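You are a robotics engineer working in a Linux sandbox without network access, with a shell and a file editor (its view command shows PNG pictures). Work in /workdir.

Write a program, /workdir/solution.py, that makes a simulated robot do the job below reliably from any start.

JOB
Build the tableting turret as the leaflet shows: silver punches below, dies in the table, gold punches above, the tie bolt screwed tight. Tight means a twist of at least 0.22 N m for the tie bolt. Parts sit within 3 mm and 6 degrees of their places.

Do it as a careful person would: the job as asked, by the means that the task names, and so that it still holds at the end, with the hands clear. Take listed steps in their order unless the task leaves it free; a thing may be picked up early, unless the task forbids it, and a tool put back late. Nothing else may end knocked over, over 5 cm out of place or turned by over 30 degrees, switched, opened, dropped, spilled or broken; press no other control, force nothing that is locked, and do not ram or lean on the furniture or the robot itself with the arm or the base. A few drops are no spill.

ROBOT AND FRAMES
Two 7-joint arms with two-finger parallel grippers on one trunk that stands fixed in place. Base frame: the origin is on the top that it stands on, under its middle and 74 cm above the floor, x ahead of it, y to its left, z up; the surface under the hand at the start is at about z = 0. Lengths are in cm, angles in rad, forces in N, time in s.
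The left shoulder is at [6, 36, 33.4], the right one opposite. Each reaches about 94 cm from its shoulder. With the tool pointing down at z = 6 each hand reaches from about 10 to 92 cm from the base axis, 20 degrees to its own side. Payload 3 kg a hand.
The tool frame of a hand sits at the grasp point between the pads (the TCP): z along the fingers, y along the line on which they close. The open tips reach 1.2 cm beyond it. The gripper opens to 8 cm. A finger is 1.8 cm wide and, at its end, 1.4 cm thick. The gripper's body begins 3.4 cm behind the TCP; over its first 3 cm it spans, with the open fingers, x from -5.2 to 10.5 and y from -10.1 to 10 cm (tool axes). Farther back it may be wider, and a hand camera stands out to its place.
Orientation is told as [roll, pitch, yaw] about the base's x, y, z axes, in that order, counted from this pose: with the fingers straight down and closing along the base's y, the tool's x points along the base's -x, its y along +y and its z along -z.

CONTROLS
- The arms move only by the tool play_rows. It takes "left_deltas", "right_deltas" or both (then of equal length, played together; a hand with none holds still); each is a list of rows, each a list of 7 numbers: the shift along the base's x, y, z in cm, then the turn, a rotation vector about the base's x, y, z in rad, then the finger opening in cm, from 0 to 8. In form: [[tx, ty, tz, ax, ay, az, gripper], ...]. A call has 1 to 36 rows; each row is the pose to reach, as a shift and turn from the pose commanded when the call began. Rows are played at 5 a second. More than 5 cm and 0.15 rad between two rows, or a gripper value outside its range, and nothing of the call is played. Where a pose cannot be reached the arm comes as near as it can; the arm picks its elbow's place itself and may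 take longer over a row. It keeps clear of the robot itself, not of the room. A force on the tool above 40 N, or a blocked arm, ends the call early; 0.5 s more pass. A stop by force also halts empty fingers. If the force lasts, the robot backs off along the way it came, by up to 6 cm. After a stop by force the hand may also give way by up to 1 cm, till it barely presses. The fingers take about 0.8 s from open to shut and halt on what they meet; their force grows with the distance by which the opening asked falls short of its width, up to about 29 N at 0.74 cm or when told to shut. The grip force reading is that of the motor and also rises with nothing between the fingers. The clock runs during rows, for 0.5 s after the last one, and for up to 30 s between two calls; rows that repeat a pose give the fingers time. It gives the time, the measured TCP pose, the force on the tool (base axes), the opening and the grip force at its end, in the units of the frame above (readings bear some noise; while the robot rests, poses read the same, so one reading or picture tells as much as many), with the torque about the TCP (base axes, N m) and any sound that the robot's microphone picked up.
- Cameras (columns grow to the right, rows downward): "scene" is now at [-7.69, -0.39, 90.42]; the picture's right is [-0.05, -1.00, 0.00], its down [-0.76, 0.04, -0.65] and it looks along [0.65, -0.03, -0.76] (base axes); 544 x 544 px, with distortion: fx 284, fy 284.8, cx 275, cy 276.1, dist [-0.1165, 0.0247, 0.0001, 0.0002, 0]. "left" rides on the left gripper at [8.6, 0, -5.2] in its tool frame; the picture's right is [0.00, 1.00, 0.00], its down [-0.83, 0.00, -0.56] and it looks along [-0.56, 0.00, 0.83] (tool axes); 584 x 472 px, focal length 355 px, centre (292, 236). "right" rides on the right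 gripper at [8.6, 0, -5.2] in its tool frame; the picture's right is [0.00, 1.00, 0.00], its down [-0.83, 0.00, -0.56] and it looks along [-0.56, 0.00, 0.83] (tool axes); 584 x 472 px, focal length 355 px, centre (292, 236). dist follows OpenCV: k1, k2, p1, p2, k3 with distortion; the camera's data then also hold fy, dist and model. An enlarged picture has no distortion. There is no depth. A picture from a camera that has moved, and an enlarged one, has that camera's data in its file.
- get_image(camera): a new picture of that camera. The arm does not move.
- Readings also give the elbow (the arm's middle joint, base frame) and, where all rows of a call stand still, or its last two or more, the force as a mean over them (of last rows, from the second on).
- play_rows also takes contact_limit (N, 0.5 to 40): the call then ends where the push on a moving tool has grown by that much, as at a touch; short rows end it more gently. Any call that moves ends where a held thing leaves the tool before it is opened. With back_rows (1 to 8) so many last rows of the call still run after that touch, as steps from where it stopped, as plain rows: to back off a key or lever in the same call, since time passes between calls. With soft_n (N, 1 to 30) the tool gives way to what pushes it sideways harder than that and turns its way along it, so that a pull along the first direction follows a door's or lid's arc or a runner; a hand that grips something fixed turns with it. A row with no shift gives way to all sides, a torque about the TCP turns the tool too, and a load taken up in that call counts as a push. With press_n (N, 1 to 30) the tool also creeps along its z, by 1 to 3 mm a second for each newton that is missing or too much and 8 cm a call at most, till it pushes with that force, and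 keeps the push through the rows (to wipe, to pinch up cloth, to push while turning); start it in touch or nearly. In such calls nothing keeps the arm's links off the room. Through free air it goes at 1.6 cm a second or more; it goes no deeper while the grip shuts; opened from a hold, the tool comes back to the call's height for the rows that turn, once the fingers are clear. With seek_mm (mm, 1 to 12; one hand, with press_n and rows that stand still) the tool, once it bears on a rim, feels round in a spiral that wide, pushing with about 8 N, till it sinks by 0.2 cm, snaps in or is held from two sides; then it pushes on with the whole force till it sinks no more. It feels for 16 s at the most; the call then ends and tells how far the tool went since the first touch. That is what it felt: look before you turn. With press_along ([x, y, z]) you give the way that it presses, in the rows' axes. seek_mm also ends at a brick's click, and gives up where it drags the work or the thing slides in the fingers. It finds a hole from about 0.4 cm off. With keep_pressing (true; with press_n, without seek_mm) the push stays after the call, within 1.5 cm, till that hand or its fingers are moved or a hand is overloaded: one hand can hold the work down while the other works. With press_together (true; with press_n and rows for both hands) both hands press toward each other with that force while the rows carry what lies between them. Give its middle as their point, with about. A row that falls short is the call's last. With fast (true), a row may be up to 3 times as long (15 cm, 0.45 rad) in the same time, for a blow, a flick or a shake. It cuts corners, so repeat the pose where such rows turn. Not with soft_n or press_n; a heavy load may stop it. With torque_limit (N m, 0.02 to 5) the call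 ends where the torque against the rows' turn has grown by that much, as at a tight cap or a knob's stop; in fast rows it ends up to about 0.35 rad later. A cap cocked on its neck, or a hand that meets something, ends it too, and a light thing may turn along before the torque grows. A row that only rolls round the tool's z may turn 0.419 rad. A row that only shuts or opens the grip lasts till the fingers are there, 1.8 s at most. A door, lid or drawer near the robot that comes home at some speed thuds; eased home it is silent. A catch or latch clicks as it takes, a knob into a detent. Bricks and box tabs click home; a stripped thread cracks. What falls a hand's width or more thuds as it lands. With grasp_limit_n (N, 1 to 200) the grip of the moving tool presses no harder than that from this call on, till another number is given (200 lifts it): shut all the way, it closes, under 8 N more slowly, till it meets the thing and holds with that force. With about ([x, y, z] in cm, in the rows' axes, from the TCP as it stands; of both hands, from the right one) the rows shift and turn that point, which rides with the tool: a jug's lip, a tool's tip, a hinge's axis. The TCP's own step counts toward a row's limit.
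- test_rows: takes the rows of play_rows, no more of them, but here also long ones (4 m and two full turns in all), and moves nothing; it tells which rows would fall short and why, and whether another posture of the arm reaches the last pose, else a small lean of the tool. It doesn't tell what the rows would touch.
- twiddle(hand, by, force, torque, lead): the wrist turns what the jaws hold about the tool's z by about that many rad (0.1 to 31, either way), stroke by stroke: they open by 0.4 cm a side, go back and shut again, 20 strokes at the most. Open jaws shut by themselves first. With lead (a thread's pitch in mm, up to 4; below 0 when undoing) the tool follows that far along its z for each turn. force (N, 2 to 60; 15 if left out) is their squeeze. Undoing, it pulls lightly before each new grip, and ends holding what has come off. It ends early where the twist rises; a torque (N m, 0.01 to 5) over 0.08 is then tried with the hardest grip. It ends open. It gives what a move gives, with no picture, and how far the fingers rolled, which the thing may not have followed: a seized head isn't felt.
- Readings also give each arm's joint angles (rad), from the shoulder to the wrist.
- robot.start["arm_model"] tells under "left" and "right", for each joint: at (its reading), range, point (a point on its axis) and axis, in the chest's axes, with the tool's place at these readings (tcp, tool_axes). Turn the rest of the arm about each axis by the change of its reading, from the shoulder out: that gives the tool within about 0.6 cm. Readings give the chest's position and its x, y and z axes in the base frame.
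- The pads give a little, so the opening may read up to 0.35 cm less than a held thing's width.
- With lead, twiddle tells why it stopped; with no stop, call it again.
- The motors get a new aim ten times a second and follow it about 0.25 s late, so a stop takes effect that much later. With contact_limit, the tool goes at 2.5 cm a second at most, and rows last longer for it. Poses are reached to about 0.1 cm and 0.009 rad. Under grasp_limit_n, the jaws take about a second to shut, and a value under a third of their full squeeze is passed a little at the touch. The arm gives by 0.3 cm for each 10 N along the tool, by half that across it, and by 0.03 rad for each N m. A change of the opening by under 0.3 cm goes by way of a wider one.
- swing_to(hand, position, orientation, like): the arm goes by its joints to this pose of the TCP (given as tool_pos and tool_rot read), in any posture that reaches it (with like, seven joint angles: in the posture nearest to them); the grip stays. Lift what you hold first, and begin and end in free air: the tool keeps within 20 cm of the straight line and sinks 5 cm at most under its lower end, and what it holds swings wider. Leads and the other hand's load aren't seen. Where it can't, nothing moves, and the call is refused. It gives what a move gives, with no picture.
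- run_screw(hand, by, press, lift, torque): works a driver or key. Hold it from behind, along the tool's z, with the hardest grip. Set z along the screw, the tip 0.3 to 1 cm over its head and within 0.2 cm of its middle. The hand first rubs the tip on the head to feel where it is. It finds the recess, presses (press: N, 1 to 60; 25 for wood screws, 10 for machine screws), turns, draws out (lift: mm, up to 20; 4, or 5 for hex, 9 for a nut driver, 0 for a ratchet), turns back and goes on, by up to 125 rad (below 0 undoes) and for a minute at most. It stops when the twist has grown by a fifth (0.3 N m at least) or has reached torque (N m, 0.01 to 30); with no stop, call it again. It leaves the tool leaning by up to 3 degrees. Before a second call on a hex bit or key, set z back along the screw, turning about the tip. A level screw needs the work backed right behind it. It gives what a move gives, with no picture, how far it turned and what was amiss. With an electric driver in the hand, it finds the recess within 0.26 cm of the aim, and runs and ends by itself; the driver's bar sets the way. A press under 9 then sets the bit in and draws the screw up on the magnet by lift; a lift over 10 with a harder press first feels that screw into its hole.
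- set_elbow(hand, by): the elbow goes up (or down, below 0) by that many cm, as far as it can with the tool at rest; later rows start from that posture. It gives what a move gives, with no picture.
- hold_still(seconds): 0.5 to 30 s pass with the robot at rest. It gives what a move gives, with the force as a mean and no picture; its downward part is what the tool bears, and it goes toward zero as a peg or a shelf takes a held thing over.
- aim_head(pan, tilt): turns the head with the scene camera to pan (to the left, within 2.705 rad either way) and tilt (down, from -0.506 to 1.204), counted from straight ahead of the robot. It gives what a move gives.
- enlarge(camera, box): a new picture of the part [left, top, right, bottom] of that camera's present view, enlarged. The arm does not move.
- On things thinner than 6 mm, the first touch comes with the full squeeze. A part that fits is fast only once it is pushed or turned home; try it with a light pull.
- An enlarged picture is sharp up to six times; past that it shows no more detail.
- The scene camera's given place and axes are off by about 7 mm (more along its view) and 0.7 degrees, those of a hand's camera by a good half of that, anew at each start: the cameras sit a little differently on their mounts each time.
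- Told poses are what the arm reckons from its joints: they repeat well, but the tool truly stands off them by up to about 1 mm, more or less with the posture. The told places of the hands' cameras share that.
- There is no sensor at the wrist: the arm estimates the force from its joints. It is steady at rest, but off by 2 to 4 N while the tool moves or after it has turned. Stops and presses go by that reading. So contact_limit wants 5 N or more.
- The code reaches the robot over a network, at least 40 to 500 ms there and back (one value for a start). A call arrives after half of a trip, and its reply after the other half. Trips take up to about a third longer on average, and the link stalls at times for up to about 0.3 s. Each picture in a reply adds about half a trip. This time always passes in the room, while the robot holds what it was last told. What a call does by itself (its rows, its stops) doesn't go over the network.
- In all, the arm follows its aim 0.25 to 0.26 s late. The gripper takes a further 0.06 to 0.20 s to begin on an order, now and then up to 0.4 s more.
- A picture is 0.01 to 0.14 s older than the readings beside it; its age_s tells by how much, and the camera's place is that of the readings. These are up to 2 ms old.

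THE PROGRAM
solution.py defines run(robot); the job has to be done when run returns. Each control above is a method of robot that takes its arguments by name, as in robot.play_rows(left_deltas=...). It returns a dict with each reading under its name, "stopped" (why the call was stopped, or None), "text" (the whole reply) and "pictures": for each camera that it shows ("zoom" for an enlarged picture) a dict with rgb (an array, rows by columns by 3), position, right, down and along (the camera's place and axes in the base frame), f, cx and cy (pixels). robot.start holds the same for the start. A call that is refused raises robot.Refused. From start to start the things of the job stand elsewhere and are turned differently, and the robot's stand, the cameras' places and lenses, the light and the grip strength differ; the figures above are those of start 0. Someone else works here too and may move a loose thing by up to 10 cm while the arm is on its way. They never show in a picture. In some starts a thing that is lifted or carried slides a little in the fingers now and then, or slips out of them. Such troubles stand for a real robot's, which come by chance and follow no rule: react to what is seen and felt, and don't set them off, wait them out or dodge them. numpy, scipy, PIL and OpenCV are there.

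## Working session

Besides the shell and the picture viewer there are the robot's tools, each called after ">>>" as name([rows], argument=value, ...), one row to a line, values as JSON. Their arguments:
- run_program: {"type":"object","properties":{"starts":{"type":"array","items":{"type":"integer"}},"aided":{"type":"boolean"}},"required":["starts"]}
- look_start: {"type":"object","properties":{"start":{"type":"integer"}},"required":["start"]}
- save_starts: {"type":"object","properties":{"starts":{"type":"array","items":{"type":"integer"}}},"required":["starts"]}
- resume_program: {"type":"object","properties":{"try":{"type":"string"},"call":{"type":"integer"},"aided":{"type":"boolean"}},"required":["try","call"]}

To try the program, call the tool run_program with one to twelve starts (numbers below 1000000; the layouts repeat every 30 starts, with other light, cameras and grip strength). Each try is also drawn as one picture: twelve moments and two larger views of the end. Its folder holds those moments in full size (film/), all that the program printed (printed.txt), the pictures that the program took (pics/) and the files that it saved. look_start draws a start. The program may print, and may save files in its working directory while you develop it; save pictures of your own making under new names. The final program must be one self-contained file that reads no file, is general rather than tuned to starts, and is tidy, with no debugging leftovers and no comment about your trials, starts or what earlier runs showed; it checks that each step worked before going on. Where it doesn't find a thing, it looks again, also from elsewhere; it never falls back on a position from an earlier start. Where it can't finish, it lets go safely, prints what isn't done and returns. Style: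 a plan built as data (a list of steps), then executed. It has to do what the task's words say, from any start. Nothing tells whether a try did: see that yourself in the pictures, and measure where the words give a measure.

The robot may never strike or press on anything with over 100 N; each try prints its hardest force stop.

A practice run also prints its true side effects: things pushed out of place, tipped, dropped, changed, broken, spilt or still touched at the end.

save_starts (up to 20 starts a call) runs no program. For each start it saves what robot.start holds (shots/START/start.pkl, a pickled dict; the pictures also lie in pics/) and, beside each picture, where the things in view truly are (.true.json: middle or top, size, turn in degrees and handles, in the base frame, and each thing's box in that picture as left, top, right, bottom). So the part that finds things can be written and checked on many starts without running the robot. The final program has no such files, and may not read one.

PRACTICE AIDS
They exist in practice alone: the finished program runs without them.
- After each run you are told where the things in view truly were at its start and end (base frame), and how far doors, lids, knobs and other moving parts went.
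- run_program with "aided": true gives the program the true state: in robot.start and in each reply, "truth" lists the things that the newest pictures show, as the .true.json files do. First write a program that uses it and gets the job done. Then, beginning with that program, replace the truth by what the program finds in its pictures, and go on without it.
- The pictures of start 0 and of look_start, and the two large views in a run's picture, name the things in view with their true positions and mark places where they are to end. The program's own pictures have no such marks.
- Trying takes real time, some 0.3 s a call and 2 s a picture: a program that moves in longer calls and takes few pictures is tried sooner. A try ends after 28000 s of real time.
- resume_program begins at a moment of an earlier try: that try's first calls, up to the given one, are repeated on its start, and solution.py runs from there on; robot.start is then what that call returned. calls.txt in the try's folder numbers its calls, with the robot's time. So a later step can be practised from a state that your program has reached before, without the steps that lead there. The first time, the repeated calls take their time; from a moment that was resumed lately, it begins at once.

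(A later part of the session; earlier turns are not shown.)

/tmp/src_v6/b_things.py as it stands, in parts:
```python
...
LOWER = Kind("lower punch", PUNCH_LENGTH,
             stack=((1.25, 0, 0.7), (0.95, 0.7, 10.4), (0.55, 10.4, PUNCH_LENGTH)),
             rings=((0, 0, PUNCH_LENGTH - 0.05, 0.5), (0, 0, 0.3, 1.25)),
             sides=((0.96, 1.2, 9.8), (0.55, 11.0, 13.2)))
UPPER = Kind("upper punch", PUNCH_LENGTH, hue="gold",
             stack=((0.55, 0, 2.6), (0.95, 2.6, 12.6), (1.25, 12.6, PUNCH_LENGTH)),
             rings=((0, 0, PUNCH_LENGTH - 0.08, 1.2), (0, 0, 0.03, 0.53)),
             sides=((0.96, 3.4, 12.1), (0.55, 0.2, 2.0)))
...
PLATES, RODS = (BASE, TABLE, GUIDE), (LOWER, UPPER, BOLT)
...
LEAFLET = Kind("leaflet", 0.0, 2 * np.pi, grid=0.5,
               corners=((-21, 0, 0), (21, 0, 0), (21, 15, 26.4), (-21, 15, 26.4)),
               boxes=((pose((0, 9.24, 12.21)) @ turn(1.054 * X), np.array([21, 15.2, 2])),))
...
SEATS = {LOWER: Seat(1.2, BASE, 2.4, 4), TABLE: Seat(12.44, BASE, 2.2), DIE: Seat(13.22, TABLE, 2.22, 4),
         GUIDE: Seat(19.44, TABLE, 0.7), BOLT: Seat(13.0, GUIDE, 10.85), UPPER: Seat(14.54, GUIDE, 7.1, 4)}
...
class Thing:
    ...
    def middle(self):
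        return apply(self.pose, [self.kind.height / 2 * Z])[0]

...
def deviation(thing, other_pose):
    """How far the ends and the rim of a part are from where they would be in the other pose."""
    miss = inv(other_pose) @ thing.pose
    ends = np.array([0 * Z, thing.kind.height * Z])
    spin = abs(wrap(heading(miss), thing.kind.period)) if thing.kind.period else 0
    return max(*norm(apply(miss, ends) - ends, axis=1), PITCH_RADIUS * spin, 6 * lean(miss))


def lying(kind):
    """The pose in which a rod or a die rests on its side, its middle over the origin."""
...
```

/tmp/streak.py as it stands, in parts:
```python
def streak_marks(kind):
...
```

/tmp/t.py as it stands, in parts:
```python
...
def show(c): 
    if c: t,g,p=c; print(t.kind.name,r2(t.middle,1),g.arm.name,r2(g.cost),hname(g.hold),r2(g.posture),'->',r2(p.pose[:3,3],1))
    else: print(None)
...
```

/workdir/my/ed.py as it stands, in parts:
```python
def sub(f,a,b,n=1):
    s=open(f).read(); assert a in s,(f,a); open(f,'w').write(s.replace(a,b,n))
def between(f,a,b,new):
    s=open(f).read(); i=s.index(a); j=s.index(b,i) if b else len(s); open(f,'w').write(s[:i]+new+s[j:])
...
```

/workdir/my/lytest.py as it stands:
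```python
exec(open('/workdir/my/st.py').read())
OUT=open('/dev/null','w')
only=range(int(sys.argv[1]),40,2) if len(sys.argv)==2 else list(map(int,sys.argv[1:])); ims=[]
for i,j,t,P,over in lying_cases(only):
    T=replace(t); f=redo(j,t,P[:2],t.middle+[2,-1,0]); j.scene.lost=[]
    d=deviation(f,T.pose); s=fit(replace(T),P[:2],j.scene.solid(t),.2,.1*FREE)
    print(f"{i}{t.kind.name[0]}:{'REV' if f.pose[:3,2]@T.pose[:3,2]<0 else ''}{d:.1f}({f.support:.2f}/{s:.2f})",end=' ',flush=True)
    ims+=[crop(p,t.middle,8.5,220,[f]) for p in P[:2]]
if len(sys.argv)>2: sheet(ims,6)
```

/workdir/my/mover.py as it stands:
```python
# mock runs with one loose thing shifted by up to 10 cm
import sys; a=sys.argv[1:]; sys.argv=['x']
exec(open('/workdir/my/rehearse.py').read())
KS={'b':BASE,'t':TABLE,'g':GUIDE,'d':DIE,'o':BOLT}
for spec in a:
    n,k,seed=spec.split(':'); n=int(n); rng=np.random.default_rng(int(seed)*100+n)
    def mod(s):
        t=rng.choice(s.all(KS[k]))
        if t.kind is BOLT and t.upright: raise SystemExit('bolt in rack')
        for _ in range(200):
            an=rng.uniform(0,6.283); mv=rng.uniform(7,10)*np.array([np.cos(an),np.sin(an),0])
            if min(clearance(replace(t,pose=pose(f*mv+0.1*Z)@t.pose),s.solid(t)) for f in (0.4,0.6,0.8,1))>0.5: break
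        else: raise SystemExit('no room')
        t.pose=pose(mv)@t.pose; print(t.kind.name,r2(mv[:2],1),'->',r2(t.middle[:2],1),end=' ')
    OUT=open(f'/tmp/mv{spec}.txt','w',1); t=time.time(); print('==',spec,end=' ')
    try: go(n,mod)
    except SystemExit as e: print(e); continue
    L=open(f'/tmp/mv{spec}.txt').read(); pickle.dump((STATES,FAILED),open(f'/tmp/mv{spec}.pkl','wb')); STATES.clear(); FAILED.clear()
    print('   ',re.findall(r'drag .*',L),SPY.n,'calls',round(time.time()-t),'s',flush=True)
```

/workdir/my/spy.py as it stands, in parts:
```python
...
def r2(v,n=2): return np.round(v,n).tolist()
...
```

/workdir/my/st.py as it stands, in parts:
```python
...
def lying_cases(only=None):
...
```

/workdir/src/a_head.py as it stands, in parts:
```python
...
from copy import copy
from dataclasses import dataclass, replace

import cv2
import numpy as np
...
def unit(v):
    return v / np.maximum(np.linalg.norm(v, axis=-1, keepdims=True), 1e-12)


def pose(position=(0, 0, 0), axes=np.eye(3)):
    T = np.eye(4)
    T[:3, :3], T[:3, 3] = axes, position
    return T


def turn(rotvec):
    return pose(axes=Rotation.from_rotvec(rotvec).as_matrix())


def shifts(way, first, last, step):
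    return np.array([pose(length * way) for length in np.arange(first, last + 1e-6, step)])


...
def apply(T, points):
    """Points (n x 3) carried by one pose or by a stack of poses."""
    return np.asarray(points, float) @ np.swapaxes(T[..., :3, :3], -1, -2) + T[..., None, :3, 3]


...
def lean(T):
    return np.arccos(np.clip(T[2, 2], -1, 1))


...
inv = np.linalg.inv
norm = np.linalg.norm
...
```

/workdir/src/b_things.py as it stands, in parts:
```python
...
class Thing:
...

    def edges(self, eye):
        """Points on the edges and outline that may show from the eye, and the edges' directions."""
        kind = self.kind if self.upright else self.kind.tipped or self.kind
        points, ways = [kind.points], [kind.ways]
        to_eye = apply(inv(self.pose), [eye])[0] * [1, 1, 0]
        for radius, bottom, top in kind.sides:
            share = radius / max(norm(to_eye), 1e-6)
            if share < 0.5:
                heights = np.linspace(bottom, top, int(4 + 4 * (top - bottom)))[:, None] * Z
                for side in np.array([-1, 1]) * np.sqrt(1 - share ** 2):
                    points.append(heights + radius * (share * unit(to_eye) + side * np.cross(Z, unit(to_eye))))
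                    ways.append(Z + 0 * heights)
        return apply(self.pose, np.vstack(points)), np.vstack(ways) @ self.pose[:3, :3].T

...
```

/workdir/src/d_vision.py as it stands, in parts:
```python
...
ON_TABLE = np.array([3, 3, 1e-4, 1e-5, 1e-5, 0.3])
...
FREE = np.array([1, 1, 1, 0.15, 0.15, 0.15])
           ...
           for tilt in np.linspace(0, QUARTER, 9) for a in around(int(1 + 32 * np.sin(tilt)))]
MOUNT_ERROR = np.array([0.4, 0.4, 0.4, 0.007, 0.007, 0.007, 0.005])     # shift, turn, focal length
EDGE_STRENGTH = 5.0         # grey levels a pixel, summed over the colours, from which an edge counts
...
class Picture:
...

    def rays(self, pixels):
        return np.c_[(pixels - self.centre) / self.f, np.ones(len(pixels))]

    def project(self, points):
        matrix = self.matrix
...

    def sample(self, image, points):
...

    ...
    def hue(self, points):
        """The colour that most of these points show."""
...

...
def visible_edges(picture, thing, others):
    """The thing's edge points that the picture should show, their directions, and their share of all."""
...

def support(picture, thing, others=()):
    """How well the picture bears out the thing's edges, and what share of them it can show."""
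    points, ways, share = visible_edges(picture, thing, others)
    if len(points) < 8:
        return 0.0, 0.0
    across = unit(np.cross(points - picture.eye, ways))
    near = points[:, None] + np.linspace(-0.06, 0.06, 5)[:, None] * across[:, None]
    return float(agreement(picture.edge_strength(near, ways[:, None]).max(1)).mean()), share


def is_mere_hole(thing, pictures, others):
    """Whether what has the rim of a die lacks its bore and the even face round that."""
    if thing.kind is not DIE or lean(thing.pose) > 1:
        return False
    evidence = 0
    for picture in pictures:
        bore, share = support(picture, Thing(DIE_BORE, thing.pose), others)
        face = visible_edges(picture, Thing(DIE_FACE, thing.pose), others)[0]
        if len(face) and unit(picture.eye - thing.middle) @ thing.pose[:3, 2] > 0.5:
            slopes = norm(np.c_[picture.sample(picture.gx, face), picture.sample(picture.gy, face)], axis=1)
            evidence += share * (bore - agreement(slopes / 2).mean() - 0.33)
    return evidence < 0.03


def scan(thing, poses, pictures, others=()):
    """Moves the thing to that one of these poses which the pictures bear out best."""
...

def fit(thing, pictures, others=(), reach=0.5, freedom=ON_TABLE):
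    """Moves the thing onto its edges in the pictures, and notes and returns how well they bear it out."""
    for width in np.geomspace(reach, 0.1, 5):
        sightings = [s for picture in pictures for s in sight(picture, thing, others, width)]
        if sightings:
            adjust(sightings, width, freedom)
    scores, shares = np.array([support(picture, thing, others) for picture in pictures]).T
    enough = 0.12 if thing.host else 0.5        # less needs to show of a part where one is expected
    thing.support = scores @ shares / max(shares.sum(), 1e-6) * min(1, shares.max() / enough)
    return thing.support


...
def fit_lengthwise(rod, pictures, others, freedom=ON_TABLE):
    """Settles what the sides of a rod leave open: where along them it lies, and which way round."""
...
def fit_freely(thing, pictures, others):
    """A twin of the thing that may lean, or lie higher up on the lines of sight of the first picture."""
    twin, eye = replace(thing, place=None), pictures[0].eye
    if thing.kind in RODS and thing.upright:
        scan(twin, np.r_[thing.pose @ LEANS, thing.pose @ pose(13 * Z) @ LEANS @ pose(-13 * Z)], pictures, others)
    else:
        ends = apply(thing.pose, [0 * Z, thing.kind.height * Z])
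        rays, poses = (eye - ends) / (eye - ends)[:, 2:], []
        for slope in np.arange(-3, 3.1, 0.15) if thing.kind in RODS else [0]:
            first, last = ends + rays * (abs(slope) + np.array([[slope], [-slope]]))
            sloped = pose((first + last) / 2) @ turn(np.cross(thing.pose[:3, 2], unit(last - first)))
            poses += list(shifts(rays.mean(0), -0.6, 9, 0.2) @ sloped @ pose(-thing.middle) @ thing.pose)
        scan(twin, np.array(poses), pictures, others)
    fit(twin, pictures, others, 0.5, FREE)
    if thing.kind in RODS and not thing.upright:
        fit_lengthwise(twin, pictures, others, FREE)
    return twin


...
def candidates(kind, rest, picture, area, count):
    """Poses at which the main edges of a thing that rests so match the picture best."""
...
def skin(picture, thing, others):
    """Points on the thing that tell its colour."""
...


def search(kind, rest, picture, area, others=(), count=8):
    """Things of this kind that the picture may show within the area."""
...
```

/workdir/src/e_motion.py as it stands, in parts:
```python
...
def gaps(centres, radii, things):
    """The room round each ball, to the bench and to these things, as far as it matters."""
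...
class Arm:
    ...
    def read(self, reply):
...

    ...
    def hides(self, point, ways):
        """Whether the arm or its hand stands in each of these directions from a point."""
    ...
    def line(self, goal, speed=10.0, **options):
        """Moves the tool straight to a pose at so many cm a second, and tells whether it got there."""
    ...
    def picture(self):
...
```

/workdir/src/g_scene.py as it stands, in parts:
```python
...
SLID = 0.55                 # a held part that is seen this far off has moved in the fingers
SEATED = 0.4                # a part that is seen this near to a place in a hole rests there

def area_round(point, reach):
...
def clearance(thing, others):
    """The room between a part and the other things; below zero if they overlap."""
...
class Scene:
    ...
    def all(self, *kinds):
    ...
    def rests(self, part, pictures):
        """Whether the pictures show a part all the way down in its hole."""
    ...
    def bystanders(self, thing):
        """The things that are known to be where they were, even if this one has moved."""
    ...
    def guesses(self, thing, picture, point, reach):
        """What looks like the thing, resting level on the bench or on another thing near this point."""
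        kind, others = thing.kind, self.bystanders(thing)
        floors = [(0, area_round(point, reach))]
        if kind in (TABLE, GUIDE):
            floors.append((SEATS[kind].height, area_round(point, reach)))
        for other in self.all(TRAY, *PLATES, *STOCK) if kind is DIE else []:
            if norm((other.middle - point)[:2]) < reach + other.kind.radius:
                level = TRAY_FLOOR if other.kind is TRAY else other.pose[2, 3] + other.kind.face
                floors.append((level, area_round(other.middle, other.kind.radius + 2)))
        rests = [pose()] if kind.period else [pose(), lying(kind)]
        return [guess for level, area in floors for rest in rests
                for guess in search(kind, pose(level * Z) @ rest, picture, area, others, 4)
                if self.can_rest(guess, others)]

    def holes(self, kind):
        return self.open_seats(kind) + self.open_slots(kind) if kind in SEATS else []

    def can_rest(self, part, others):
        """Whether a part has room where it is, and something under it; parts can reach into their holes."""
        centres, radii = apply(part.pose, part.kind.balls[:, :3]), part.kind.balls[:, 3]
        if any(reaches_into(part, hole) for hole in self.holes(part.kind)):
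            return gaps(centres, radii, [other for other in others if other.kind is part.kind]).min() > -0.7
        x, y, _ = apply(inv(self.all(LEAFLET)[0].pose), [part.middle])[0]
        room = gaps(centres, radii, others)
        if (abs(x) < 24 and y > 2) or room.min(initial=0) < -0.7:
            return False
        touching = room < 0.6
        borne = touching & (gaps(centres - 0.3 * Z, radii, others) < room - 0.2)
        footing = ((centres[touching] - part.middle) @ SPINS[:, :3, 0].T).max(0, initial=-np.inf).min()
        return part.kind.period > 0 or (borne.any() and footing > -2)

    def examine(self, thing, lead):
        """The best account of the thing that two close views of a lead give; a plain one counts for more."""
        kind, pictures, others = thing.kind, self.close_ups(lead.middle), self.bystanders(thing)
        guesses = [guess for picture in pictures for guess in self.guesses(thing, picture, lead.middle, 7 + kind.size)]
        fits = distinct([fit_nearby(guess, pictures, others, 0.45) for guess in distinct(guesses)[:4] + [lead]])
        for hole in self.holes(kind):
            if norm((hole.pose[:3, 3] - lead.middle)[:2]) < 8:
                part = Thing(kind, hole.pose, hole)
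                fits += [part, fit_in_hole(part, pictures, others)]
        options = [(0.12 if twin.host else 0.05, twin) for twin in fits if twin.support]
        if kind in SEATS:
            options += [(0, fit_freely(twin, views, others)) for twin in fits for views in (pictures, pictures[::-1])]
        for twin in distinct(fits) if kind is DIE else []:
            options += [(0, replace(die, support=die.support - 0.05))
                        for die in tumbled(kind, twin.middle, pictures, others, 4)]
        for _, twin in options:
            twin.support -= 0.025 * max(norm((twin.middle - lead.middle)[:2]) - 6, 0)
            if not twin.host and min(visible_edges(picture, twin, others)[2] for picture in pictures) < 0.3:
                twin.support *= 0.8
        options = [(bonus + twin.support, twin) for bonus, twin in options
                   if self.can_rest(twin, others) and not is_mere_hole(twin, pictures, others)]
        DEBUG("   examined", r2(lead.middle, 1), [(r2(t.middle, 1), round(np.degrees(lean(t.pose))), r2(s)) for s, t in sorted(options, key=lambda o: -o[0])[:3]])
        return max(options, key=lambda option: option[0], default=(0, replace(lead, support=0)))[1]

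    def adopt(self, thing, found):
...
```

```bash
cd /workdir; cat my/ed.py; cat src/f_grasp.py; cat my/fault.py; rm -rf /tmp/src_036; cp -r src /tmp/src_036; mkdir -p my/src_036 && for f in src/*.py; do cp $f my/src_036/$(basename $f).txt; done
```

```text
def sub(f,a,b,n=1):
    s=open(f).read(); assert a in s,(f,a); open(f,'w').write(s.replace(a,b,n))
def between(f,a,b,new):
    s=open(f).read(); i=s.index(a); j=s.index(b,i) if b else len(s); open(f,'w').write(s[:i]+new+s[j:])
A,B,C,D,E,F,G,H=['/workdir/src/'+n+'.py' for n in 'a_head b_things c_kin d_vision e_motion f_grasp g_scene h_job'.split()]
# ---------------------------------------------------------------- choosing a grasp

SPINS = np.array([turn(angle * Z) for angle in around(24)])
STAND_OFF = 7.0             # from this far back the hand's camera has the grasp point in its middle
HOVER = 3.0                 # a held part waits this far above its hole
PLAY = 1.4                  # the fingers open this much wider than what they close on


@dataclass(eq=False)
class Hold:
    """A way to hold a part."""
    tool: np.ndarray            # the tool's pose in the part's frame
    width: float
    cost: float = 0.0
    short: float = 0.0          # held so, the part has to be let go this far above its seat
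    wide: float = 0.0           # the widest section that the fingers pass on their way
    hanging: bool = False       # bears the part only while that hangs straight down

    @property
    def opening(self):
        return max(self.width, self.wide) + PLAY


def holds(floor, width, degrees, cost=0.0, **more):
    """Holds across a round section, the fingers above the height floor, at these tilts of the tool."""
    return [Hold(pose((floor + 1.2 * np.cos(t) + 0.9 * abs(np.sin(t))) * Z) @ turn(t * Y) @ DOWN,
                 width, cost + 1.3 * abs(t), **more) for t in np.radians(degrees)]


def side_holds(height, width, past, degrees, cost=0.0, **more):
    """Holds from the side at this height, the fingers reaching so far past the part's axis."""
    return [Hold(pose((1.2 * np.sin(t) + np.sign(t) * (0.9 * abs(np.cos(t)) - past), 0, height)) @ turn(t * Y) @ DOWN,
                 width, cost + 0.5 * abs(np.cos(t)), **more) for t in np.radians(degrees)]


def shank_holds(heights, width, past):
    """Holds by which a rod that lies in a tight spot may still be got at."""
    return [hold for height in heights for hold in side_holds(height, width, past, ACROSS, 3 + 0.3 * abs(height - 7))]


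def face_hold(radius):
    """A hold on the two faces of a die that lies on its side, this far from its axis."""
    return Hold(pose((radius, 0, DIE.height / 2), np.transpose([-Y, Z, -X])), DIE.height, 5.0)


TILTS = (0, 15, 30, 45, -15, -30)
ACROSS = (60, 75, 90, 105, 120, -60, -75, -90, -105, -120)
HOLDS = {
    BASE: holds(9.6, 3.0, TILTS + (55,)) + side_holds(11.3, 3.0, 0.7, (45, 60, 75), 2.0),
    TABLE: holds(4.3, 3.0, TILTS + (55,)) + side_holds(6.5, 3.0, 0.7, (30, 37, 45, 55), 2.0),
    GUIDE: holds(2.4, 3.0, TILTS + (55,)) + side_holds(4.0, 3.0, 0.7, (30, 37, 45, 55), 2.0),
    DIE: holds(1.2, 3.0, TILTS, short=1.2) + holds(0.3, 3.0, TILTS + (52,))
    + side_holds(1.7, 3.0, 1.2, (45, 55), 1.0) + side_holds(2.0, 3.0, 0.7, (30, 37, 45, 55), 2.0)
    + side_holds(1.1, 3.0, 1.0, (75, 90, 105), 4.0) + [face_hold(radius) for radius in (0.2, 1.0)],
    LOWER: holds(11.1, 1.1, TILTS, hanging=True) + side_holds(8.6, 1.9, 0.7, (45, 60, 75, 90, -45, -60), 1.5)
    + shank_holds((3, 6, 9), 1.9, 0.55),
    UPPER: holds(10.1, 1.9, (0,), wide=2.5, hanging=True) + holds(11.8, 2.5, TILTS, 0.3, hanging=True)
    + side_holds(10.3, 1.9, 0.7, (60, 75, 90, -60, -75), 1.5, wide=2.5, short=2.0)
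    + shank_holds((4.5, 7.5, 10.5), 1.9, 0.55),
    BOLT: holds(11.7, 3.5, TILTS) + side_holds(12.8, 3.5, 1.35, (45, -45) + ACROSS)
    + side_holds(9.6, 0.8, 1.1, (75, 90, 105, 120, -75, -90, -105, -120), 1.0, short=3.0)
    + side_holds(13.3, 3.5, 0.8, (30, 45, 60, -45), 3.0) + shank_holds((1.5, 3, 4.5, 7), 0.8, 0.4),
}


def rate_holds(arm, choices, places, lifted, things):
    """What it costs to take or leave a part at a place, for each hold and each spin about the part's axis.

    The postures are those before the grasp, at it and with the part in the lifted pose.
    """
    tools = np.array([place @ SPINS @ hold.tool for hold, place in zip(choices, places)])
    tops = np.array([lifted @ SPINS @ hold.tool for hold in choices])
    paths = np.stack([tools @ pose(-back * Z) for back in (STAND_OFF, 4, 2, 0)] + [(tools + tops) / 2, tops], axis=2)
    near = [thing for thing in things if thing.distance(paths[:, 0, 4, :3, 3]).min() < 35]
    room = np.zeros(tools.shape[:2])
    for hold, path, row in zip(choices, paths, room):
        balls = hand_balls(hold.opening)
        row[:] = hand_room(path[:, 3], balls, [])
        for stops in ([3], slice(None)):
            if (row > 0).any():
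                row[row > 0] = hand_room(path[row > 0][:, stops], balls, near).min(1)
    costs, postures = np.full(room.shape, np.inf), np.zeros(room.shape + (3, 7))
    costs[room > 0], postures[room > 0] = arm.rate(paths[room > 0][:, (0, 3, 5)], things)
    return costs + tightness(room, 0.6), postures


def lift_of(thing, things):
    """How far a part has to rise to come well clear of what it sits in."""
    heights = np.arange(0, 12, 0.1)
    column = thing.pose[:3, 3] + heights[:, None] * Z
    inside = np.any([other.distance(column) < 0 for other in things if other.kind in (*PLATES, *STOCK)], axis=0)
    return max(HOVER, 1.5 + heights[inside].max(initial=0))


def rate_taking(arm, thing, things):
    choices = HOLDS[thing.kind]
    lifted = pose(lift_of(thing, things) * Z) @ thing.pose
    costs, postures = rate_holds(arm, choices, [thing.pose] * len(choices), lifted, things)
    return costs + [[np.inf if hold.hanging and not thing.upright else hold.cost] for hold in choices], postures


def possible(ratings):
    return any(np.isfinite(costs).any() for costs, _ in ratings.values())


def rate_leaving(arm, choices, place, things):
    places = [pose(min(hold.short, place.depth) * Z) @ place.pose for hold in choices]
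    return rate_holds(arm, choices, places, pose((place.depth + HOVER) * Z) @ place.pose, things)


@dataclass
class Grasp:
    cost: float
    arm: Arm
    hold: Hold
    posture: np.ndarray


def cheapest_grasp(choices, ratings):
    """The best of the holds and spins that were rated for each arm, or None if there is none."""
    grasps = []
    for arm, (costs, postures) in ratings.items():
        costs = costs + arm.effort(postures[:, :, 0])
        index, spin = np.unravel_index(costs.argmin(), costs.shape)
        hold = replace(choices[index], tool=SPINS[spin] @ choices[index].tool)
        grasps.append(Grasp(costs[index, spin], arm, hold, postures[index, spin, 0]))
    return min((grasp for grasp in grasps if np.isfinite(grasp.cost)), key=lambda grasp: grasp.cost, default=None)


def carrying_grasp(kind, takings, leavings, keyed):
    """The cheapest grasp with which one arm can take a part and leave it; a keyed part fits by quarter turns."""
    misfit = np.where(keyed * (np.subtract.outer(*[np.arange(len(SPINS))] * 2) % (len(SPINS) // 4)), np.inf, 0)
    ratings = {}
    for arm, (take, before) in takings.items():
        leave, after = leavings[arm]
        carry = 0.12 * norm((before[:, :, None, 2] - after[:, None, :, 2]) * JOINT_WEIGHTS, axis=-1)
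        ratings[arm] = take + (carry + misfit + leave[:, None]).min(2), before
    return cheapest_grasp(HOLDS[kind], ratings)




# practice only: lets go of carried parts now and then, to exercise the recovery
FAULT=dict(rng=None,left=4,plan=None)
CHANCE={LOWER:0,TABLE:.4,DIE:.4,GUIDE:.5,BOLT:0,UPPER:.4}
def _hover(s,arm,place,real=Job.hover):
    F=FAULT
    if F['rng'] is None: F['rng']=np.random.default_rng(int(np.asarray(SPY.start['pictures']['left']['rgb'],np.int64).sum()))
    if F['left'] and F['rng'].random()<CHANCE[arm.held.kind]:
        F['left']-=1; F['plan']=min(1,F['rng'].uniform(0,1.1))
    return real(s,arm,place)
def _travel(s,goal,real=Arm.travel):
    share=FAULT['plan']
    if share is None or not s.held: return real(s,goal)
    FAULT['plan']=None; s.other.park(); way=np.vstack([s.q,s.route(goal)]); at=share*(len(way)-1)-1e-6; k=max(int(at),0)
    for q in way[1:k+1]: s.swing(q)
    s.swing(way[k]+(at-k)*(way[k+1]-way[k]))
    DEBUG('FAULT drop',s.held.kind.name,r2(share),r2(s.held.middle,1))
    SPY.play_rows(**{s.name+'_deltas':[[0.]*6+[float(s.hold.opening)]]*3+[[0.]*7]*4})
    for q in way[k+1:]: s.swing(q)
Job.hover=_hover; Arm.travel=_travel
```

```bash
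cd /workdir; cat > /tmp/e.py <<'EOF'
exec(open('/workdir/my/ed.py').read())
sub(A,"from dataclasses import dataclass, replace\n","from dataclasses import dataclass, replace\nfrom functools import cached_property\n")
sub(B,'''    def edges(self, eye):
''','''    @property
    def streaky(self):
        """A fallen punch mirrors the bench, so it shows by the streaks on its shank rather than by its outline."""
        return self.kind in (LOWER, UPPER) and not self.upright

    def edges(self, eye):
''')
sub(D,'''MOUNT_ERROR = ''','''JITTER = np.r_[np.zeros((1, 6)), np.random.default_rng(0).normal(size=(249, 6))]
MOUNT_ERROR = ''')
sub(D,'''    def rays(self, pixels):
''','''    @cached_property
    def grain(self):
        """For each pixel the direction of its edge, as a doubled angle, and how clear that edge is."""
        xx, xy, yy = (self.gx ** 2).sum(-1), (self.gx * self.gy).sum(-1), (self.gy ** 2).sum(-1)
        scale = self.free / (xx + yy + 2 * EDGE_STRENGTH ** 2)
        return cv2.GaussianBlur(np.dstack([yy - xx, -2 * xy, xx + yy]) * scale[..., None], (0, 0), 1.0)

    def rays(self, pixels):
''')
sub(D,'''def support(picture, thing, others=()):
    """How well the picture bears out the thing's edges, and what share of them it can show."""
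''','''def streak_marks(kind):
    """Spots along and across a punch, with what a lengthwise streak and what any edge count there."""
    (head, *ends), across = max(kind.stack), np.linspace(-0.85, 0.85, 5)
    marks = [(np.mean(ends) + z, off, -2.5, 2.5) for z in (-0.45, -0.15, 0.15, 0.45) for off in head * across]
    marks += [(-0.25 if ends[0] else kind.height + 0.25, off, -2.5, 2.5) for off in (-0.25, 0, 0.25)]
    for radius, bottom, top in kind.stack:
        for z in np.linspace(bottom + 0.3, top - 0.3, int(2 * (top - bottom))):
            if abs(z - np.mean(ends)) > 1:
                marks += [(z, off, 1, 0) for off in radius * across]
                marks += [(z, side * (radius + 0.3), -2.2, 0) for side in (-1, 1)]
    return np.array(marks, np.float32)


STREAK_MARKS = {kind: streak_marks(kind) for kind in (LOWER, UPPER)}


def streaks(picture, punch, poses, others):
    """What the picture shows of a fallen punch in each of these poses, and what it could show of it as it lies."""
    marks, eye = STREAK_MARKS[punch.kind], picture.eye
    axes, feet = np.r_[poses, [punch.pose]][:, :3, 2:].transpose(2, 0, 1)
    points = feet[:, None] + marks[:, :2] @ np.stack([axes, unit(np.cross(axes, eye - feet))], axis=1)
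    seen, grain = picture.sample(picture.free, points[-1]) > 0, picture.grain.copy()
    for other in [other for other in others if other is not punch]:
        seen &= ~other.hides(points[-1] + unit(eye - points[-1]), eye, 0.05)
        ends = picture.project(apply(other.pose, [Z, (other.kind.height - 1) * Z])).astype(int)
        if other.kind in RODS and np.abs(ends).max() < 5000:
            cv2.line(grain, *map(tuple, ends.tolist()), 0, 1 + int(1.9 * picture.f / norm(other.middle - eye)))
    run = unit(picture.project(feet + 7 * axes) - picture.project(feet + 6 * axes)) @ [1, 1j]
    values, weights = picture.sample(grain, points), marks[:, 2:] * seen[:, None] / marks[:, 2:].clip(0).sum()
    lengthwise = (weights[:, 0] @ values @ [1, 1j, 0] * np.conj(run) ** 2).real
    return 1.3 * (lengthwise + values[..., 2] @ weights[:, 1]), weights.clip(0).sum()


def support(picture, thing, others=()):
    """How well the picture bears out the thing's edges, and what share of them it can show."""
    if thing.streaky:
        (score,), share = streaks(picture, thing, [thing.pose], others)
        return float(score / max(share, 0.05)), share
''')
sub(D,'''    for picture in pictures:
        points, ways, share = visible_edges(picture, thing, others)
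        if share:
''','''    for picture in pictures:
        if thing.streaky:
            scores += streaks(picture, thing, poses, others)[0]
            continue
        points, ways, share = visible_edges(picture, thing, others)
        if share:
''')
sub(D,'''def fit(thing, pictures, others=(), reach=0.5, freedom=ON_TABLE):
''','''def jitter(rod, width, freedom):
    """Poses that are strewn about that of a rod, twice as far along it as across."""
    steps, axis = JITTER * np.minimum(freedom, width / np.repeat([1, 6], 3)), rod.pose[:3, 2] * (freedom[:3] > 0.01)
    moves = np.tile(pose(rod.middle), (len(steps), 1, 1))
    moves[:, :3, :3] = Rotation.from_rotvec(steps[:, 3:]).as_matrix()
    moves[:, :3, 3] += steps[:, :3] + np.outer(steps[:, :3] @ axis, axis)
    return moves @ pose(-rod.middle) @ rod.pose


def fit(thing, pictures, others=(), reach=0.5, freedom=ON_TABLE):
''')
sub(D,'''    for width in np.geomspace(reach, 0.1, 5):
''','''    for width in np.geomspace(reach, 0.1, 5):
        if thing.streaky:
            scan(thing, jitter(thing, width - 0.04, freedom), pictures, others)
            continue
''')
EOF
python /tmp/e.py; cat my/load.py | head -20; export OMP_NUM_THREADS=1 OPENBLAS_NUM_THREADS=1; (time python my/lytest.py 0 > /tmp/l0.txt 2>&1 &  python my/lytest.py 1 > /tmp/l1.txt 2>&1; wait); cat /tmp/l0.txt; echo; cat /tmp/l1.txt
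```

```text
import glob,pickle,time,sys
exec(''.join(open(f).read() for f in sorted(glob.glob('/workdir/src/*.py'))))
def draw(pic,things,others=(),col=(255,0,0),im=None,s=1):
    if im is None: im=cv2.resize(pic.rgb.clip(0,255).astype(np.uint8),None,fx=s,fy=s,interpolation=cv2.INTER_CUBIC)
    for t in things:
        for u,v in pic.project(visible_edges(pic,t,others)[0]): cv2.circle(im,(int(((u+.5)*s-.5)*8),int(((v+.5)*s-.5)*8)),4,col,-1,cv2.LINE_AA,3)
    return im
def sheet(ims,cols=3,out='/workdir/my/m.png'):
    h=max(i.shape[0] for i in ims);w=max(i.shape[1] for i in ims);M=np.zeros((h*((len(ims)+cols-1)//cols),w*cols,3),np.uint8)
    for k,i in enumerate(ims): M[h*(k//cols):h*(k//cols)+i.shape[0],w*(k%cols):w*(k%cols)+i.shape[1]]=i
    cv2.imwrite(out,M[...,::-1])
S0=pickle.load(open('/workdir/shots/1/start.pkl','rb'))
def toolof(st,h): return pose(st[h+'_tool_pos'],Rotation.from_euler('xyz',st[h+'_tool_rot']).as_matrix())@DOWN
def mklens(): return {h:Lens(S0['pictures'][h],toolof(S0,h)) for h in('left','right')}
KN={k.name:k for k in (BASE,TABLE,GUIDE,LOWER,UPPER,DIE,BOLT)}
import os,json
np.set_printoptions(linewidth=200,suppress=True)
if os.path.exists('/workdir/my/m.png'): os.remove('/workdir/my/m.png')
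def picfiles(run): return sorted([f for f in glob.glob(run+'/pics/*.png') if '/000_' not in f],key=lambda f:int(f.split('/')[-1].split('_')[0]))
def logpics(run,only=None):
Traceback (most recent call last):
  File "/workdir/my/lytest.py", line 5, in <module>
    T=replace(t); f=redo(j,t,P[:2],t.middle+[2,-1,0]); j.scene.lost=[]
                    ~~~~^^^^^^^^^^^^^^^^^^^^^^^^^^^^^
  File "<string>", line 19, in redo
  File "<string>", line 1671, in examine
  File "<string>", line 1648, in guesses
  File "<string>", line 882, in search
  File "<string>", line 736, in fit
  File "<string>", line 651, in scan
ValueError: operands could not be broadcast together with shapes (250,) (251,) (250,) 

Traceback (most recent call last):
  File "/workdir/my/lytest.py", line 5, in <module>
    T=replace(t); f=redo(j,t,P[:2],t.middle+[2,-1,0]); j.scene.lost=[]
                    ~~~~^^^^^^^^^^^^^^^^^^^^^^^^^^^^^
  File "<string>", line 19, in redo
  File "<string>", line 1671, in examine
  File "<string>", line 1648, in guesses
  File "<string>", line 882, in search
  File "<string>", line 736, in fit
  File "<string>", line 651, in scan
ValueError: operands could not be broadcast together with shapes (250,) (251,) (250,) 
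real	0m1.578s
user	0m1.096s
sys	0m0.240s
```

```bash
cd /workdir; cat > /tmp/e.py <<'EOF'
exec(open('/workdir/my/ed.py').read())
sub(D,'''    axes, feet = np.r_[poses, [punch.pose]][:, :3, 2:].transpose(2, 0, 1)
''','''    axes, feet = poses[:, :3, 2], poses[:, :3, 3]
''')
between(D,'def streaks(','    for other in [other for other in others','''def streak_spots(kind, poses, eye):
    axes, feet = poses[..., :3, 2], poses[..., :3, 3]
    return feet[..., None, :] + STREAK_MARKS[kind][:, :2] @ np.stack([axes, unit(np.cross(axes, eye - feet))], axis=-2)


def streaks(picture, punch, poses, others):
    """What the picture shows of a fallen punch in each of these poses, and what share of it can show as it lies."""
    marks, eye = STREAK_MARKS[punch.kind], picture.eye
    spots, grain = streak_spots(punch.kind, punch.pose, eye), picture.grain.copy()
    seen = picture.sample(picture.free, spots) > 0
''')
between(D,'    for other in [other for other in others if other is not punch]','def support(','''    for other in [other for other in others if other is not punch]:
        seen &= ~other.hides(spots + unit(eye - spots), eye, 0.05)
        ends = picture.project(apply(other.pose, [Z, (other.kind.height - 1) * Z])).astype(int)
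        if other.kind in RODS and np.abs(ends).max() < 5000:
            cv2.line(grain, *map(tuple, ends.tolist()), 0, 1 + int(1.9 * picture.f / norm(other.middle - eye)))
    run = unit(np.diff(picture.project(apply(poses, [6 * Z, 7 * Z])), axis=1)[:, 0]) @ [1, 1j]
    values = picture.sample(grain, streak_spots(punch.kind, poses, eye))
    weights = marks[:, 2:] * seen[:, None] / marks[:, 2:].clip(0).sum()
    lengthwise = (weights[:, 0] @ values @ [1, 1j, 0] * np.conj(run) ** 2).real
    return 1.3 * (lengthwise + values[..., 2] @ weights[:, 1]), weights.clip(0).sum()


''')
sub(D,"[thing.pose], others)","thing.pose[None], others)")
EOF
python /tmp/e.py; cat > my/ly.sh <<'EOF'
cd /workdir; export OMP_NUM_THREADS=1 OPENBLAS_NUM_THREADS=1; (time python my/lytest.py 0 > /tmp/l0.txt 2>&1 &  python my/lytest.py 1 > /tmp/l1.txt 2>&1; wait) 2>&1 | grep real; cat /tmp/l0.txt; echo; cat /tmp/l1.txt
EOF
chmod +x my/ly.sh; bash my/ly.sh
```

```text
real	1m12.707s
0l:18.9(0.19/0.80) 2l:0.2(0.80/0.81) 4l:9.3(0.21/0.77) 6u:0.3(0.82/0.82) 8u:0.3(0.82/0.82) 10l:0.4(0.94/0.93) 12l:0.5(0.92/0.92) 14l:11.0(0.00/0.86) 16l:0.3(0.86/0.86) 18l:0.6(0.92/0.93) 20l:REV13.1(0.89/0.60) 22u:0.2(0.88/0.89) 24u:0.3(0.83/0.86) 26l:12.0(0.34/0.82) 28l:0.6(0.82/0.83) 30l:0.4(0.84/0.81) 32l:0.5(0.92/0.92) 34l:16.1(0.23/0.94) 
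1u:REV17.0(0.23/0.74) 3l:0.3(0.82/0.86) 5l:0.4(0.86/0.88) 7l:0.7(0.80/0.82) 9l:0.5(0.90/0.90) 11l:0.4(0.87/0.87) 13u:REV11.3(0.00/0.78) 15l:0.4(0.84/0.85) 17u:0.7(0.85/0.84) 19l:REV22.6(0.43/0.85) 21l:0.2(0.87/0.88) 23l:REV10.4(0.00/0.73) 25l:0.7(1.09/1.09) 27l:0.8(0.79/0.78) 29l:0.4(0.77/0.79) 31l:0.2(0.90/0.95) 33l:0.4(0.79/0.84) 35l:0.5(0.85/0.85) 
```

```bash
cd /workdir; cat > /tmp/t.py <<'EOF'
exec(open('/workdir/my/st.py').read())
OUT=open('/dev/null','w')
for i,j,t,P,over in lying_cases([0,1,4,13,14,19,23,26,34]):
    j.scene.lost=[t]; o=j.scene.bystanders(t); k=t.kind
    print(i,k.name,r2(t.middle,1),'lean',round(np.degrees(lean(t.pose))),'rest',j.scene.can_rest(t,o))
    for p in P[:2]:
        out=[]
        for T in candidates(k,lying(k),p,area_round(t.middle+[2,-1,0],7+k.size),4):
            g=Thing(k,T); d0=norm(g.middle-t.middle); a=abs(T[:3,2]@t.pose[:3,2]); s=fit(g,[p],o,3*k.grid); fit_lengthwise(g,[p],o)
            if a>.9 and d0<7: out.append(f"d{d0:.1f} {s:.2f}>{g.support:.2f} dev{deviation(g,t.pose):.1f} {p.hue(skin(p,g,o))} {j.scene.can_rest(g,o)}")
        print('    ',out)
    j.scene.lost=[]
EOF
export OMP_NUM_THREADS=1 OPENBLAS_NUM_THREADS=1; python /tmp/t.py
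```

```text
0 lower punch [36.1, 8.4, 2.1] lean 83 rest True
     ['d2.2 0.86>0.86 dev2.1 grey False', 'd1.1 0.86>0.86 dev2.1 grey False', 'd2.5 0.87>0.87 dev2.1 grey False', 'd1.7 0.86>0.86 dev2.1 grey False']
     ['d1.3 0.89>0.89 dev2.5 grey False', 'd3.3 0.88>0.89 dev2.5 grey False']
1 upper punch [41.4, -11.9, 2.1] lean 97 rest True
     ['d1.4 0.76>0.76 dev2.6 gold False', 'd2.0 0.75>0.76 dev2.6 gold False']
     ['d1.2 0.73>0.72 dev2.4 gold False', 'd2.0 0.71>0.73 dev2.4 gold False', 'd3.3 0.59>0.73 dev2.4 gold False']
4 lower punch [21.2, -2.1, 5.5] lean 44 rest True
     []
     []
13 upper punch [58.3, -11.2, 2.4] lean 100 rest True
     ['d1.6 0.76>0.76 dev3.0 gold False', 'd1.6 0.76>0.76 dev3.0 gold False', 'd1.6 0.76>0.76 dev3.0 gold False']
     ['d1.8 0.80>0.80 dev3.5 gold False', 'd2.7 0.80>0.80 dev3.5 gold False']
14 lower punch [68.6, -13.6, 3.9] lean 90 rest True
     ['d4.7 0.62>0.62 dev18.6 grey False', 'd3.8 0.42>0.63 dev3.7 grey False', 'd2.9 0.57>0.68 dev18.5 grey False']
     ['d3.4 0.46>0.57 dev3.6 grey False', 'd5.2 0.23>0.31 dev20.6 grey False']
19 lower punch [52.2, -8.3, 1.0] lean 92 rest False
     ['d0.6 0.84>0.84 dev0.4 grey False']
     ['d0.5 0.64>0.86 dev1.1 grey False']
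23 lower punch [55.1, -11.6, 1.0] lean 92 rest False
     ['d2.2 0.67>0.77 dev0.6 grey False']
     ['d0.3 0.78>0.78 dev0.3 grey False', 'd0.9 0.79>0.79 dev0.3 grey False']
26 lower punch [61.0, -7.0, 2.0] lean 83 rest True
     ['d1.0 0.57>0.82 dev2.1 grey False', 'd2.6 0.82>0.82 dev2.1 grey False', 'd1.6 0.57>0.82 dev2.0 grey False']
     ['d1.7 0.68>0.85 dev2.1 grey False', 'd1.0 0.85>0.85 dev2.0 grey False']
34 lower punch [80.8, -14.2, 2.6] lean 89 rest True
     ['d2.2 0.80>0.95 dev2.0 grey False', 'd1.9 0.95>0.95 dev1.9 grey False', 'd2.4 0.67>0.95 dev1.9 grey False']
     ['d1.8 0.88>0.88 dev2.2 grey False', 'd2.1 0.69>0.80 dev3.7 grey False', 'd2.7 0.67>0.88 dev2.2 grey False', 'd3.9 0.81>0.80 dev3.8 grey False']
```

```bash
cd /workdir; cat > /tmp/e.py <<'EOF'
exec(open('/workdir/my/ed.py').read())
sub(G,"                if self.can_rest(guess, others)]","                if guess.streaky or self.can_rest(guess, others)]")
EOF
python /tmp/e.py; bash my/ly.sh; cat > /tmp/t.py <<'EOF'
exec(open('/workdir/my/st.py').read())
OUT=open('/dev/null','w')
for i,j,t,P,over in lying_cases([19,23]):
    j.scene.lost=[t]; o=j.scene.bystanders(t); k=t.kind
    print(i,[(x.kind.name,r2(x.middle,1),r2(clearance(t,[x]))) for x in o if clearance(t,[x])<0])
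    j.scene.lost=[]
EOF
export OMP_NUM_THREADS=1 OPENBLAS_NUM_THREADS=1; python /tmp/t.py
```

```text
real	1m34.521s
0l:0.7(0.82/0.80) 2l:0.2(0.80/0.81) 4l:9.3(0.21/0.77) 6u:0.3(0.82/0.82) 8u:0.3(0.82/0.82) 10l:0.4(0.94/0.93) 12l:0.5(0.92/0.92) 14l:1.0(0.81/0.86) 16l:0.3(0.86/0.86) 18l:0.6(0.93/0.93) 20l:REV13.1(0.89/0.60) 22u:0.2(0.88/0.89) 24u:0.3(0.83/0.86) 26l:13.5(0.57/0.82) 28l:0.6(0.82/0.83) 30l:0.4(0.84/0.81) 32l:0.5(0.92/0.92) 34l:0.8(0.96/0.94) 
1u:0.6(0.75/0.74) 3l:0.3(0.82/0.86) 5l:0.4(0.86/0.88) 7l:0.7(0.80/0.82) 9l:0.5(0.90/0.90) 11l:0.4(0.87/0.87) 13u:0.3(0.78/0.78) 15l:0.4(0.84/0.85) 17u:0.7(0.85/0.84) 19l:REV22.6(0.43/0.85) 21l:0.2(0.87/0.88) 23l:REV10.4(0.00/0.73) 25l:0.7(1.09/1.09) 27l:0.8(0.79/0.78) 29l:0.4(0.77/0.79) 31l:0.2(0.90/0.95) 33l:0.4(0.79/0.84) 35l:0.5(0.85/0.85) 19 [('lower punch block', [61.0, -23.1, 1.5], -0.1), ('upper punch block', [56.1, 7.4, 2.7], -0.03), ('leaflet', [48.9, -3.1, 0.0], -1.43)]
23 [('ring die', [53.6, -13.3, 1.1], -1.07), ('tie bolt', [54.3, -1.7, 1.2], -0.51)]
```

```bash
cd /workdir; export OMP_NUM_THREADS=1 OPENBLAS_NUM_THREADS=1; sed -i 's/crop(p,t.middle,8.5,220,\[f\])/crop(p,t.middle,9,300,[f])/; s/sheet(ims,6)/sheet(ims,4)/' my/lytest.py; python my/lytest.py 4 19 20 23 26 14
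```

```text
4l:9.3(0.21/0.77) 14l:1.0(0.81/0.86) 19l:REV22.6(0.43/0.85) 20l:REV13.1(0.89/0.60) 23l:REV10.4(0.00/0.73) 26l:13.5(0.57/0.82) 
```

View /workdir/my/m.png

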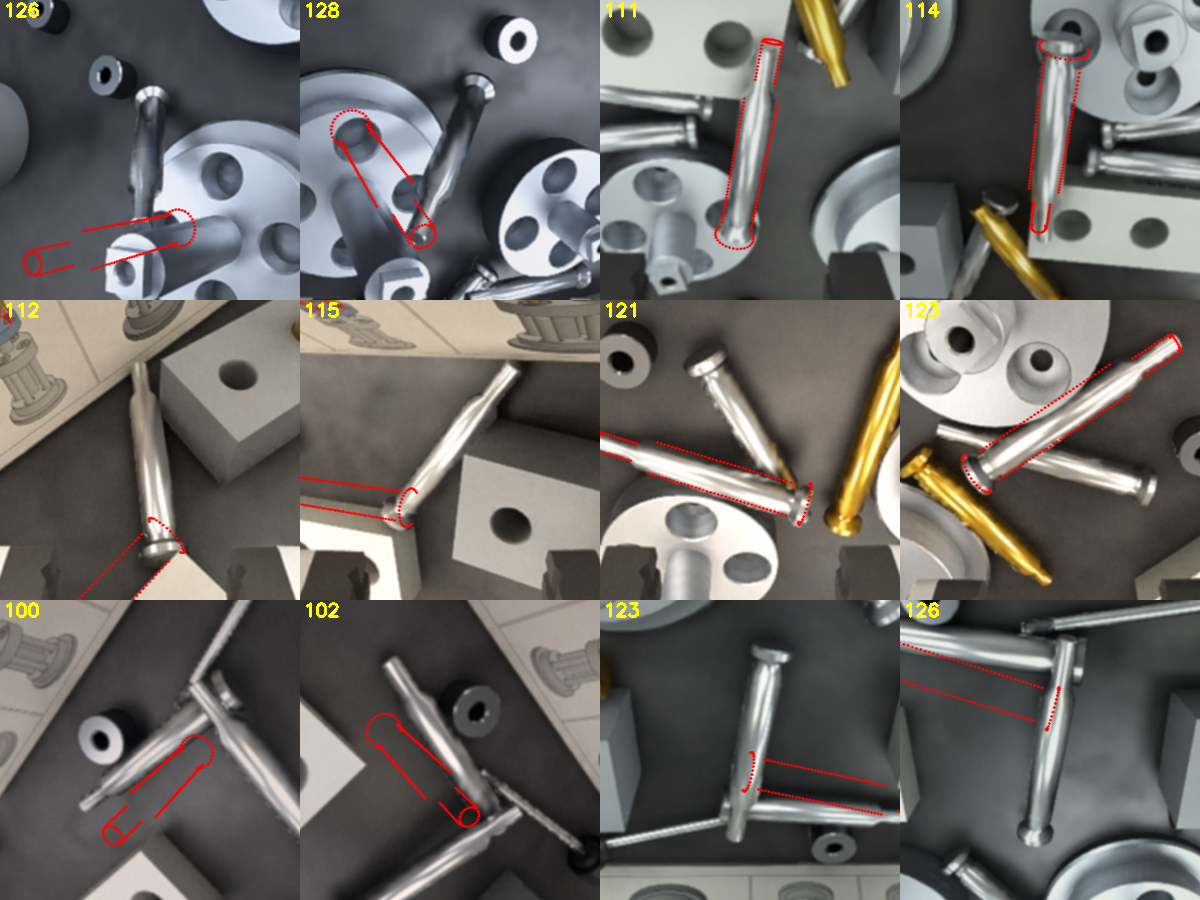

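```bash
cd /workdir; cat > /tmp/e.py <<'EOF'
exec(open('/workdir/my/ed.py').read())
between(D,'''        ends = apply(thing.pose, [0 * Z, thing.kind.height * Z])
        rays, poses''','''    fit(twin, pictures, others, 0.5, FREE)''','''        ray, rod = eye - thing.middle, thing.kind in RODS
        slopes = [turn(0.025 * k * unit(np.cross(thing.pose[:3, 2], ray))) for k in (range(-36, 37) if rod else [0])]
        rises = shifts(ray / ray[2], -0.6 - rod * thing.middle[2].clip(1, 6) + rod, 9, 0.2) @ pose(thing.middle)
        scan(twin, (rises[:, None] @ slopes).reshape(-1, 4, 4) @ pose(-thing.middle) @ thing.pose, pictures, others)
''')
sub(D,"shifts(ray / ray[2], -0.6 - rod * thing.middle[2].clip(1, 6) + rod, 9, 0.2)","shifts(ray / ray[2], max(0.4 - thing.middle[2], -6) if rod else -0.6, 9, 0.2)")
sub(G,'''            floors.append((SEATS[kind].height, area_round(point, reach)))
''','''            floors.append((SEATS[kind].height, area_round(point, reach)))
''')
between(G,'''        rests = [pose()] if kind.period else''','''    def holes(''','''        rests = [(pose(level * Z) @ rest, area) for level, area in floors
                 for rest in ([pose()] if kind.period else [pose(), lying(kind)])]
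        if kind in STREAK_MARKS:
            rests.append((pose(PROPPED * Z) @ lying(kind), area_round(point, reach)))
        return [guess for rest, area in rests for guess in search(kind, rest, picture, area, others, 4)
                if not self.behind_leaflet(guess) and (guess.streaky or self.can_rest(guess, others))]

    def behind_leaflet(self, part):
        x, y, _ = apply(inv(self.all(LEAFLET)[0].pose), [part.middle])[0]
        return abs(x) < 24 and y > 2

''')
sub(G,'''        x, y, _ = apply(inv(self.all(LEAFLET)[0].pose), [part.middle])[0]
        room = gaps(centres, radii, others)
        if (abs(x) < 24 and y > 2) or room.min(initial=0) < -0.7:
''','''        room = gaps(centres, radii, others)
        if room.min(initial=0) < -0.7:
''')
sub(G,'''                twin.support *= 0.8
        options = [(bonus + twin.support, twin) for bonus, twin in options
                   if self.can_rest(twin, others) and not is_mere_hole(twin, pictures, others)]
''','''                twin.support *= 0.8
            if not self.can_rest(twin, others):         # a falling punch may have pushed other things aside
                twin.support *= 0.82 * twin.streaky
        options = [(bonus + twin.support, twin) for bonus, twin in options
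                   if twin.support > 0 and not self.behind_leaflet(twin) and not is_mere_hole(twin, pictures, others)]
''')
sub(G,'''SEATED = 0.4 ''','''PROPPED = 4.5               # about this high lies a punch that has fallen on other things
SEATED = 0.4 ''')
EOF
python /tmp/e.py; grep -n "can_rest" src/*.py my/mock.py my/rehearse.py my/mover.py; bash my/ly.sh
```

```text
src/g_scene.py:358:                if not self.behind_leaflet(guess) and (guess.streaky or self.can_rest(guess, others))]
src/g_scene.py:367:    def can_rest(self, part, others):
src/g_scene.py:399:            if not self.can_rest(twin, others):         # a falling punch may have pushed other things aside
real	2m22.290s
0l:0.6(0.82/0.80) 2l:0.2(0.80/0.81) 4l:11.2(0.58/0.77) 6u:0.3(0.82/0.82) 8u:0.3(0.82/0.82) 10l:0.4(0.94/0.93) 12l:0.5(0.92/0.92) 14l:14.2(0.77/0.86) 16l:0.4(0.86/0.86) 18l:0.5(0.93/0.93) 20l:REV13.2(0.89/0.60) 22u:0.2(0.88/0.89) 24u:0.3(0.83/0.86) 26l:REV13.8(0.68/0.82) 28l:0.6(0.83/0.83) 30l:0.5(0.84/0.81) 32l:0.4(0.92/0.92) 34l:0.8(0.96/0.94) 
1u:0.6(0.76/0.74) 3l:0.3(0.82/0.86) 5l:0.8(0.88/0.88) 7l:1.1(0.82/0.82) 9l:0.5(0.90/0.90) 11l:0.4(0.87/0.87) 13u:1.5(0.70/0.78) 15l:0.4(0.84/0.85) 17u:0.7(0.85/0.84) 19l:0.4(0.68/0.85) 21l:0.2(0.87/0.88) 23l:REV17.3(0.64/0.73) 25l:0.7(1.09/1.09) 27l:0.7(0.79/0.78) 29l:0.4(0.77/0.79) 31l:0.2(0.90/0.95) 33l:0.4(0.79/0.84) 35l:0.5(0.85/0.85) 
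```

```bash
cd /workdir; export OMP_NUM_THREADS=1 OPENBLAS_NUM_THREADS=1; python my/lytest.py 4 7 13 14 23 26
```

```text
4l:11.2(0.58/0.77) 7l:1.1(0.82/0.82) 13u:1.5(0.70/0.78) 14l:14.2(0.77/0.86) 23l:REV17.3(0.64/0.73) 26l:REV13.8(0.68/0.82) 
```

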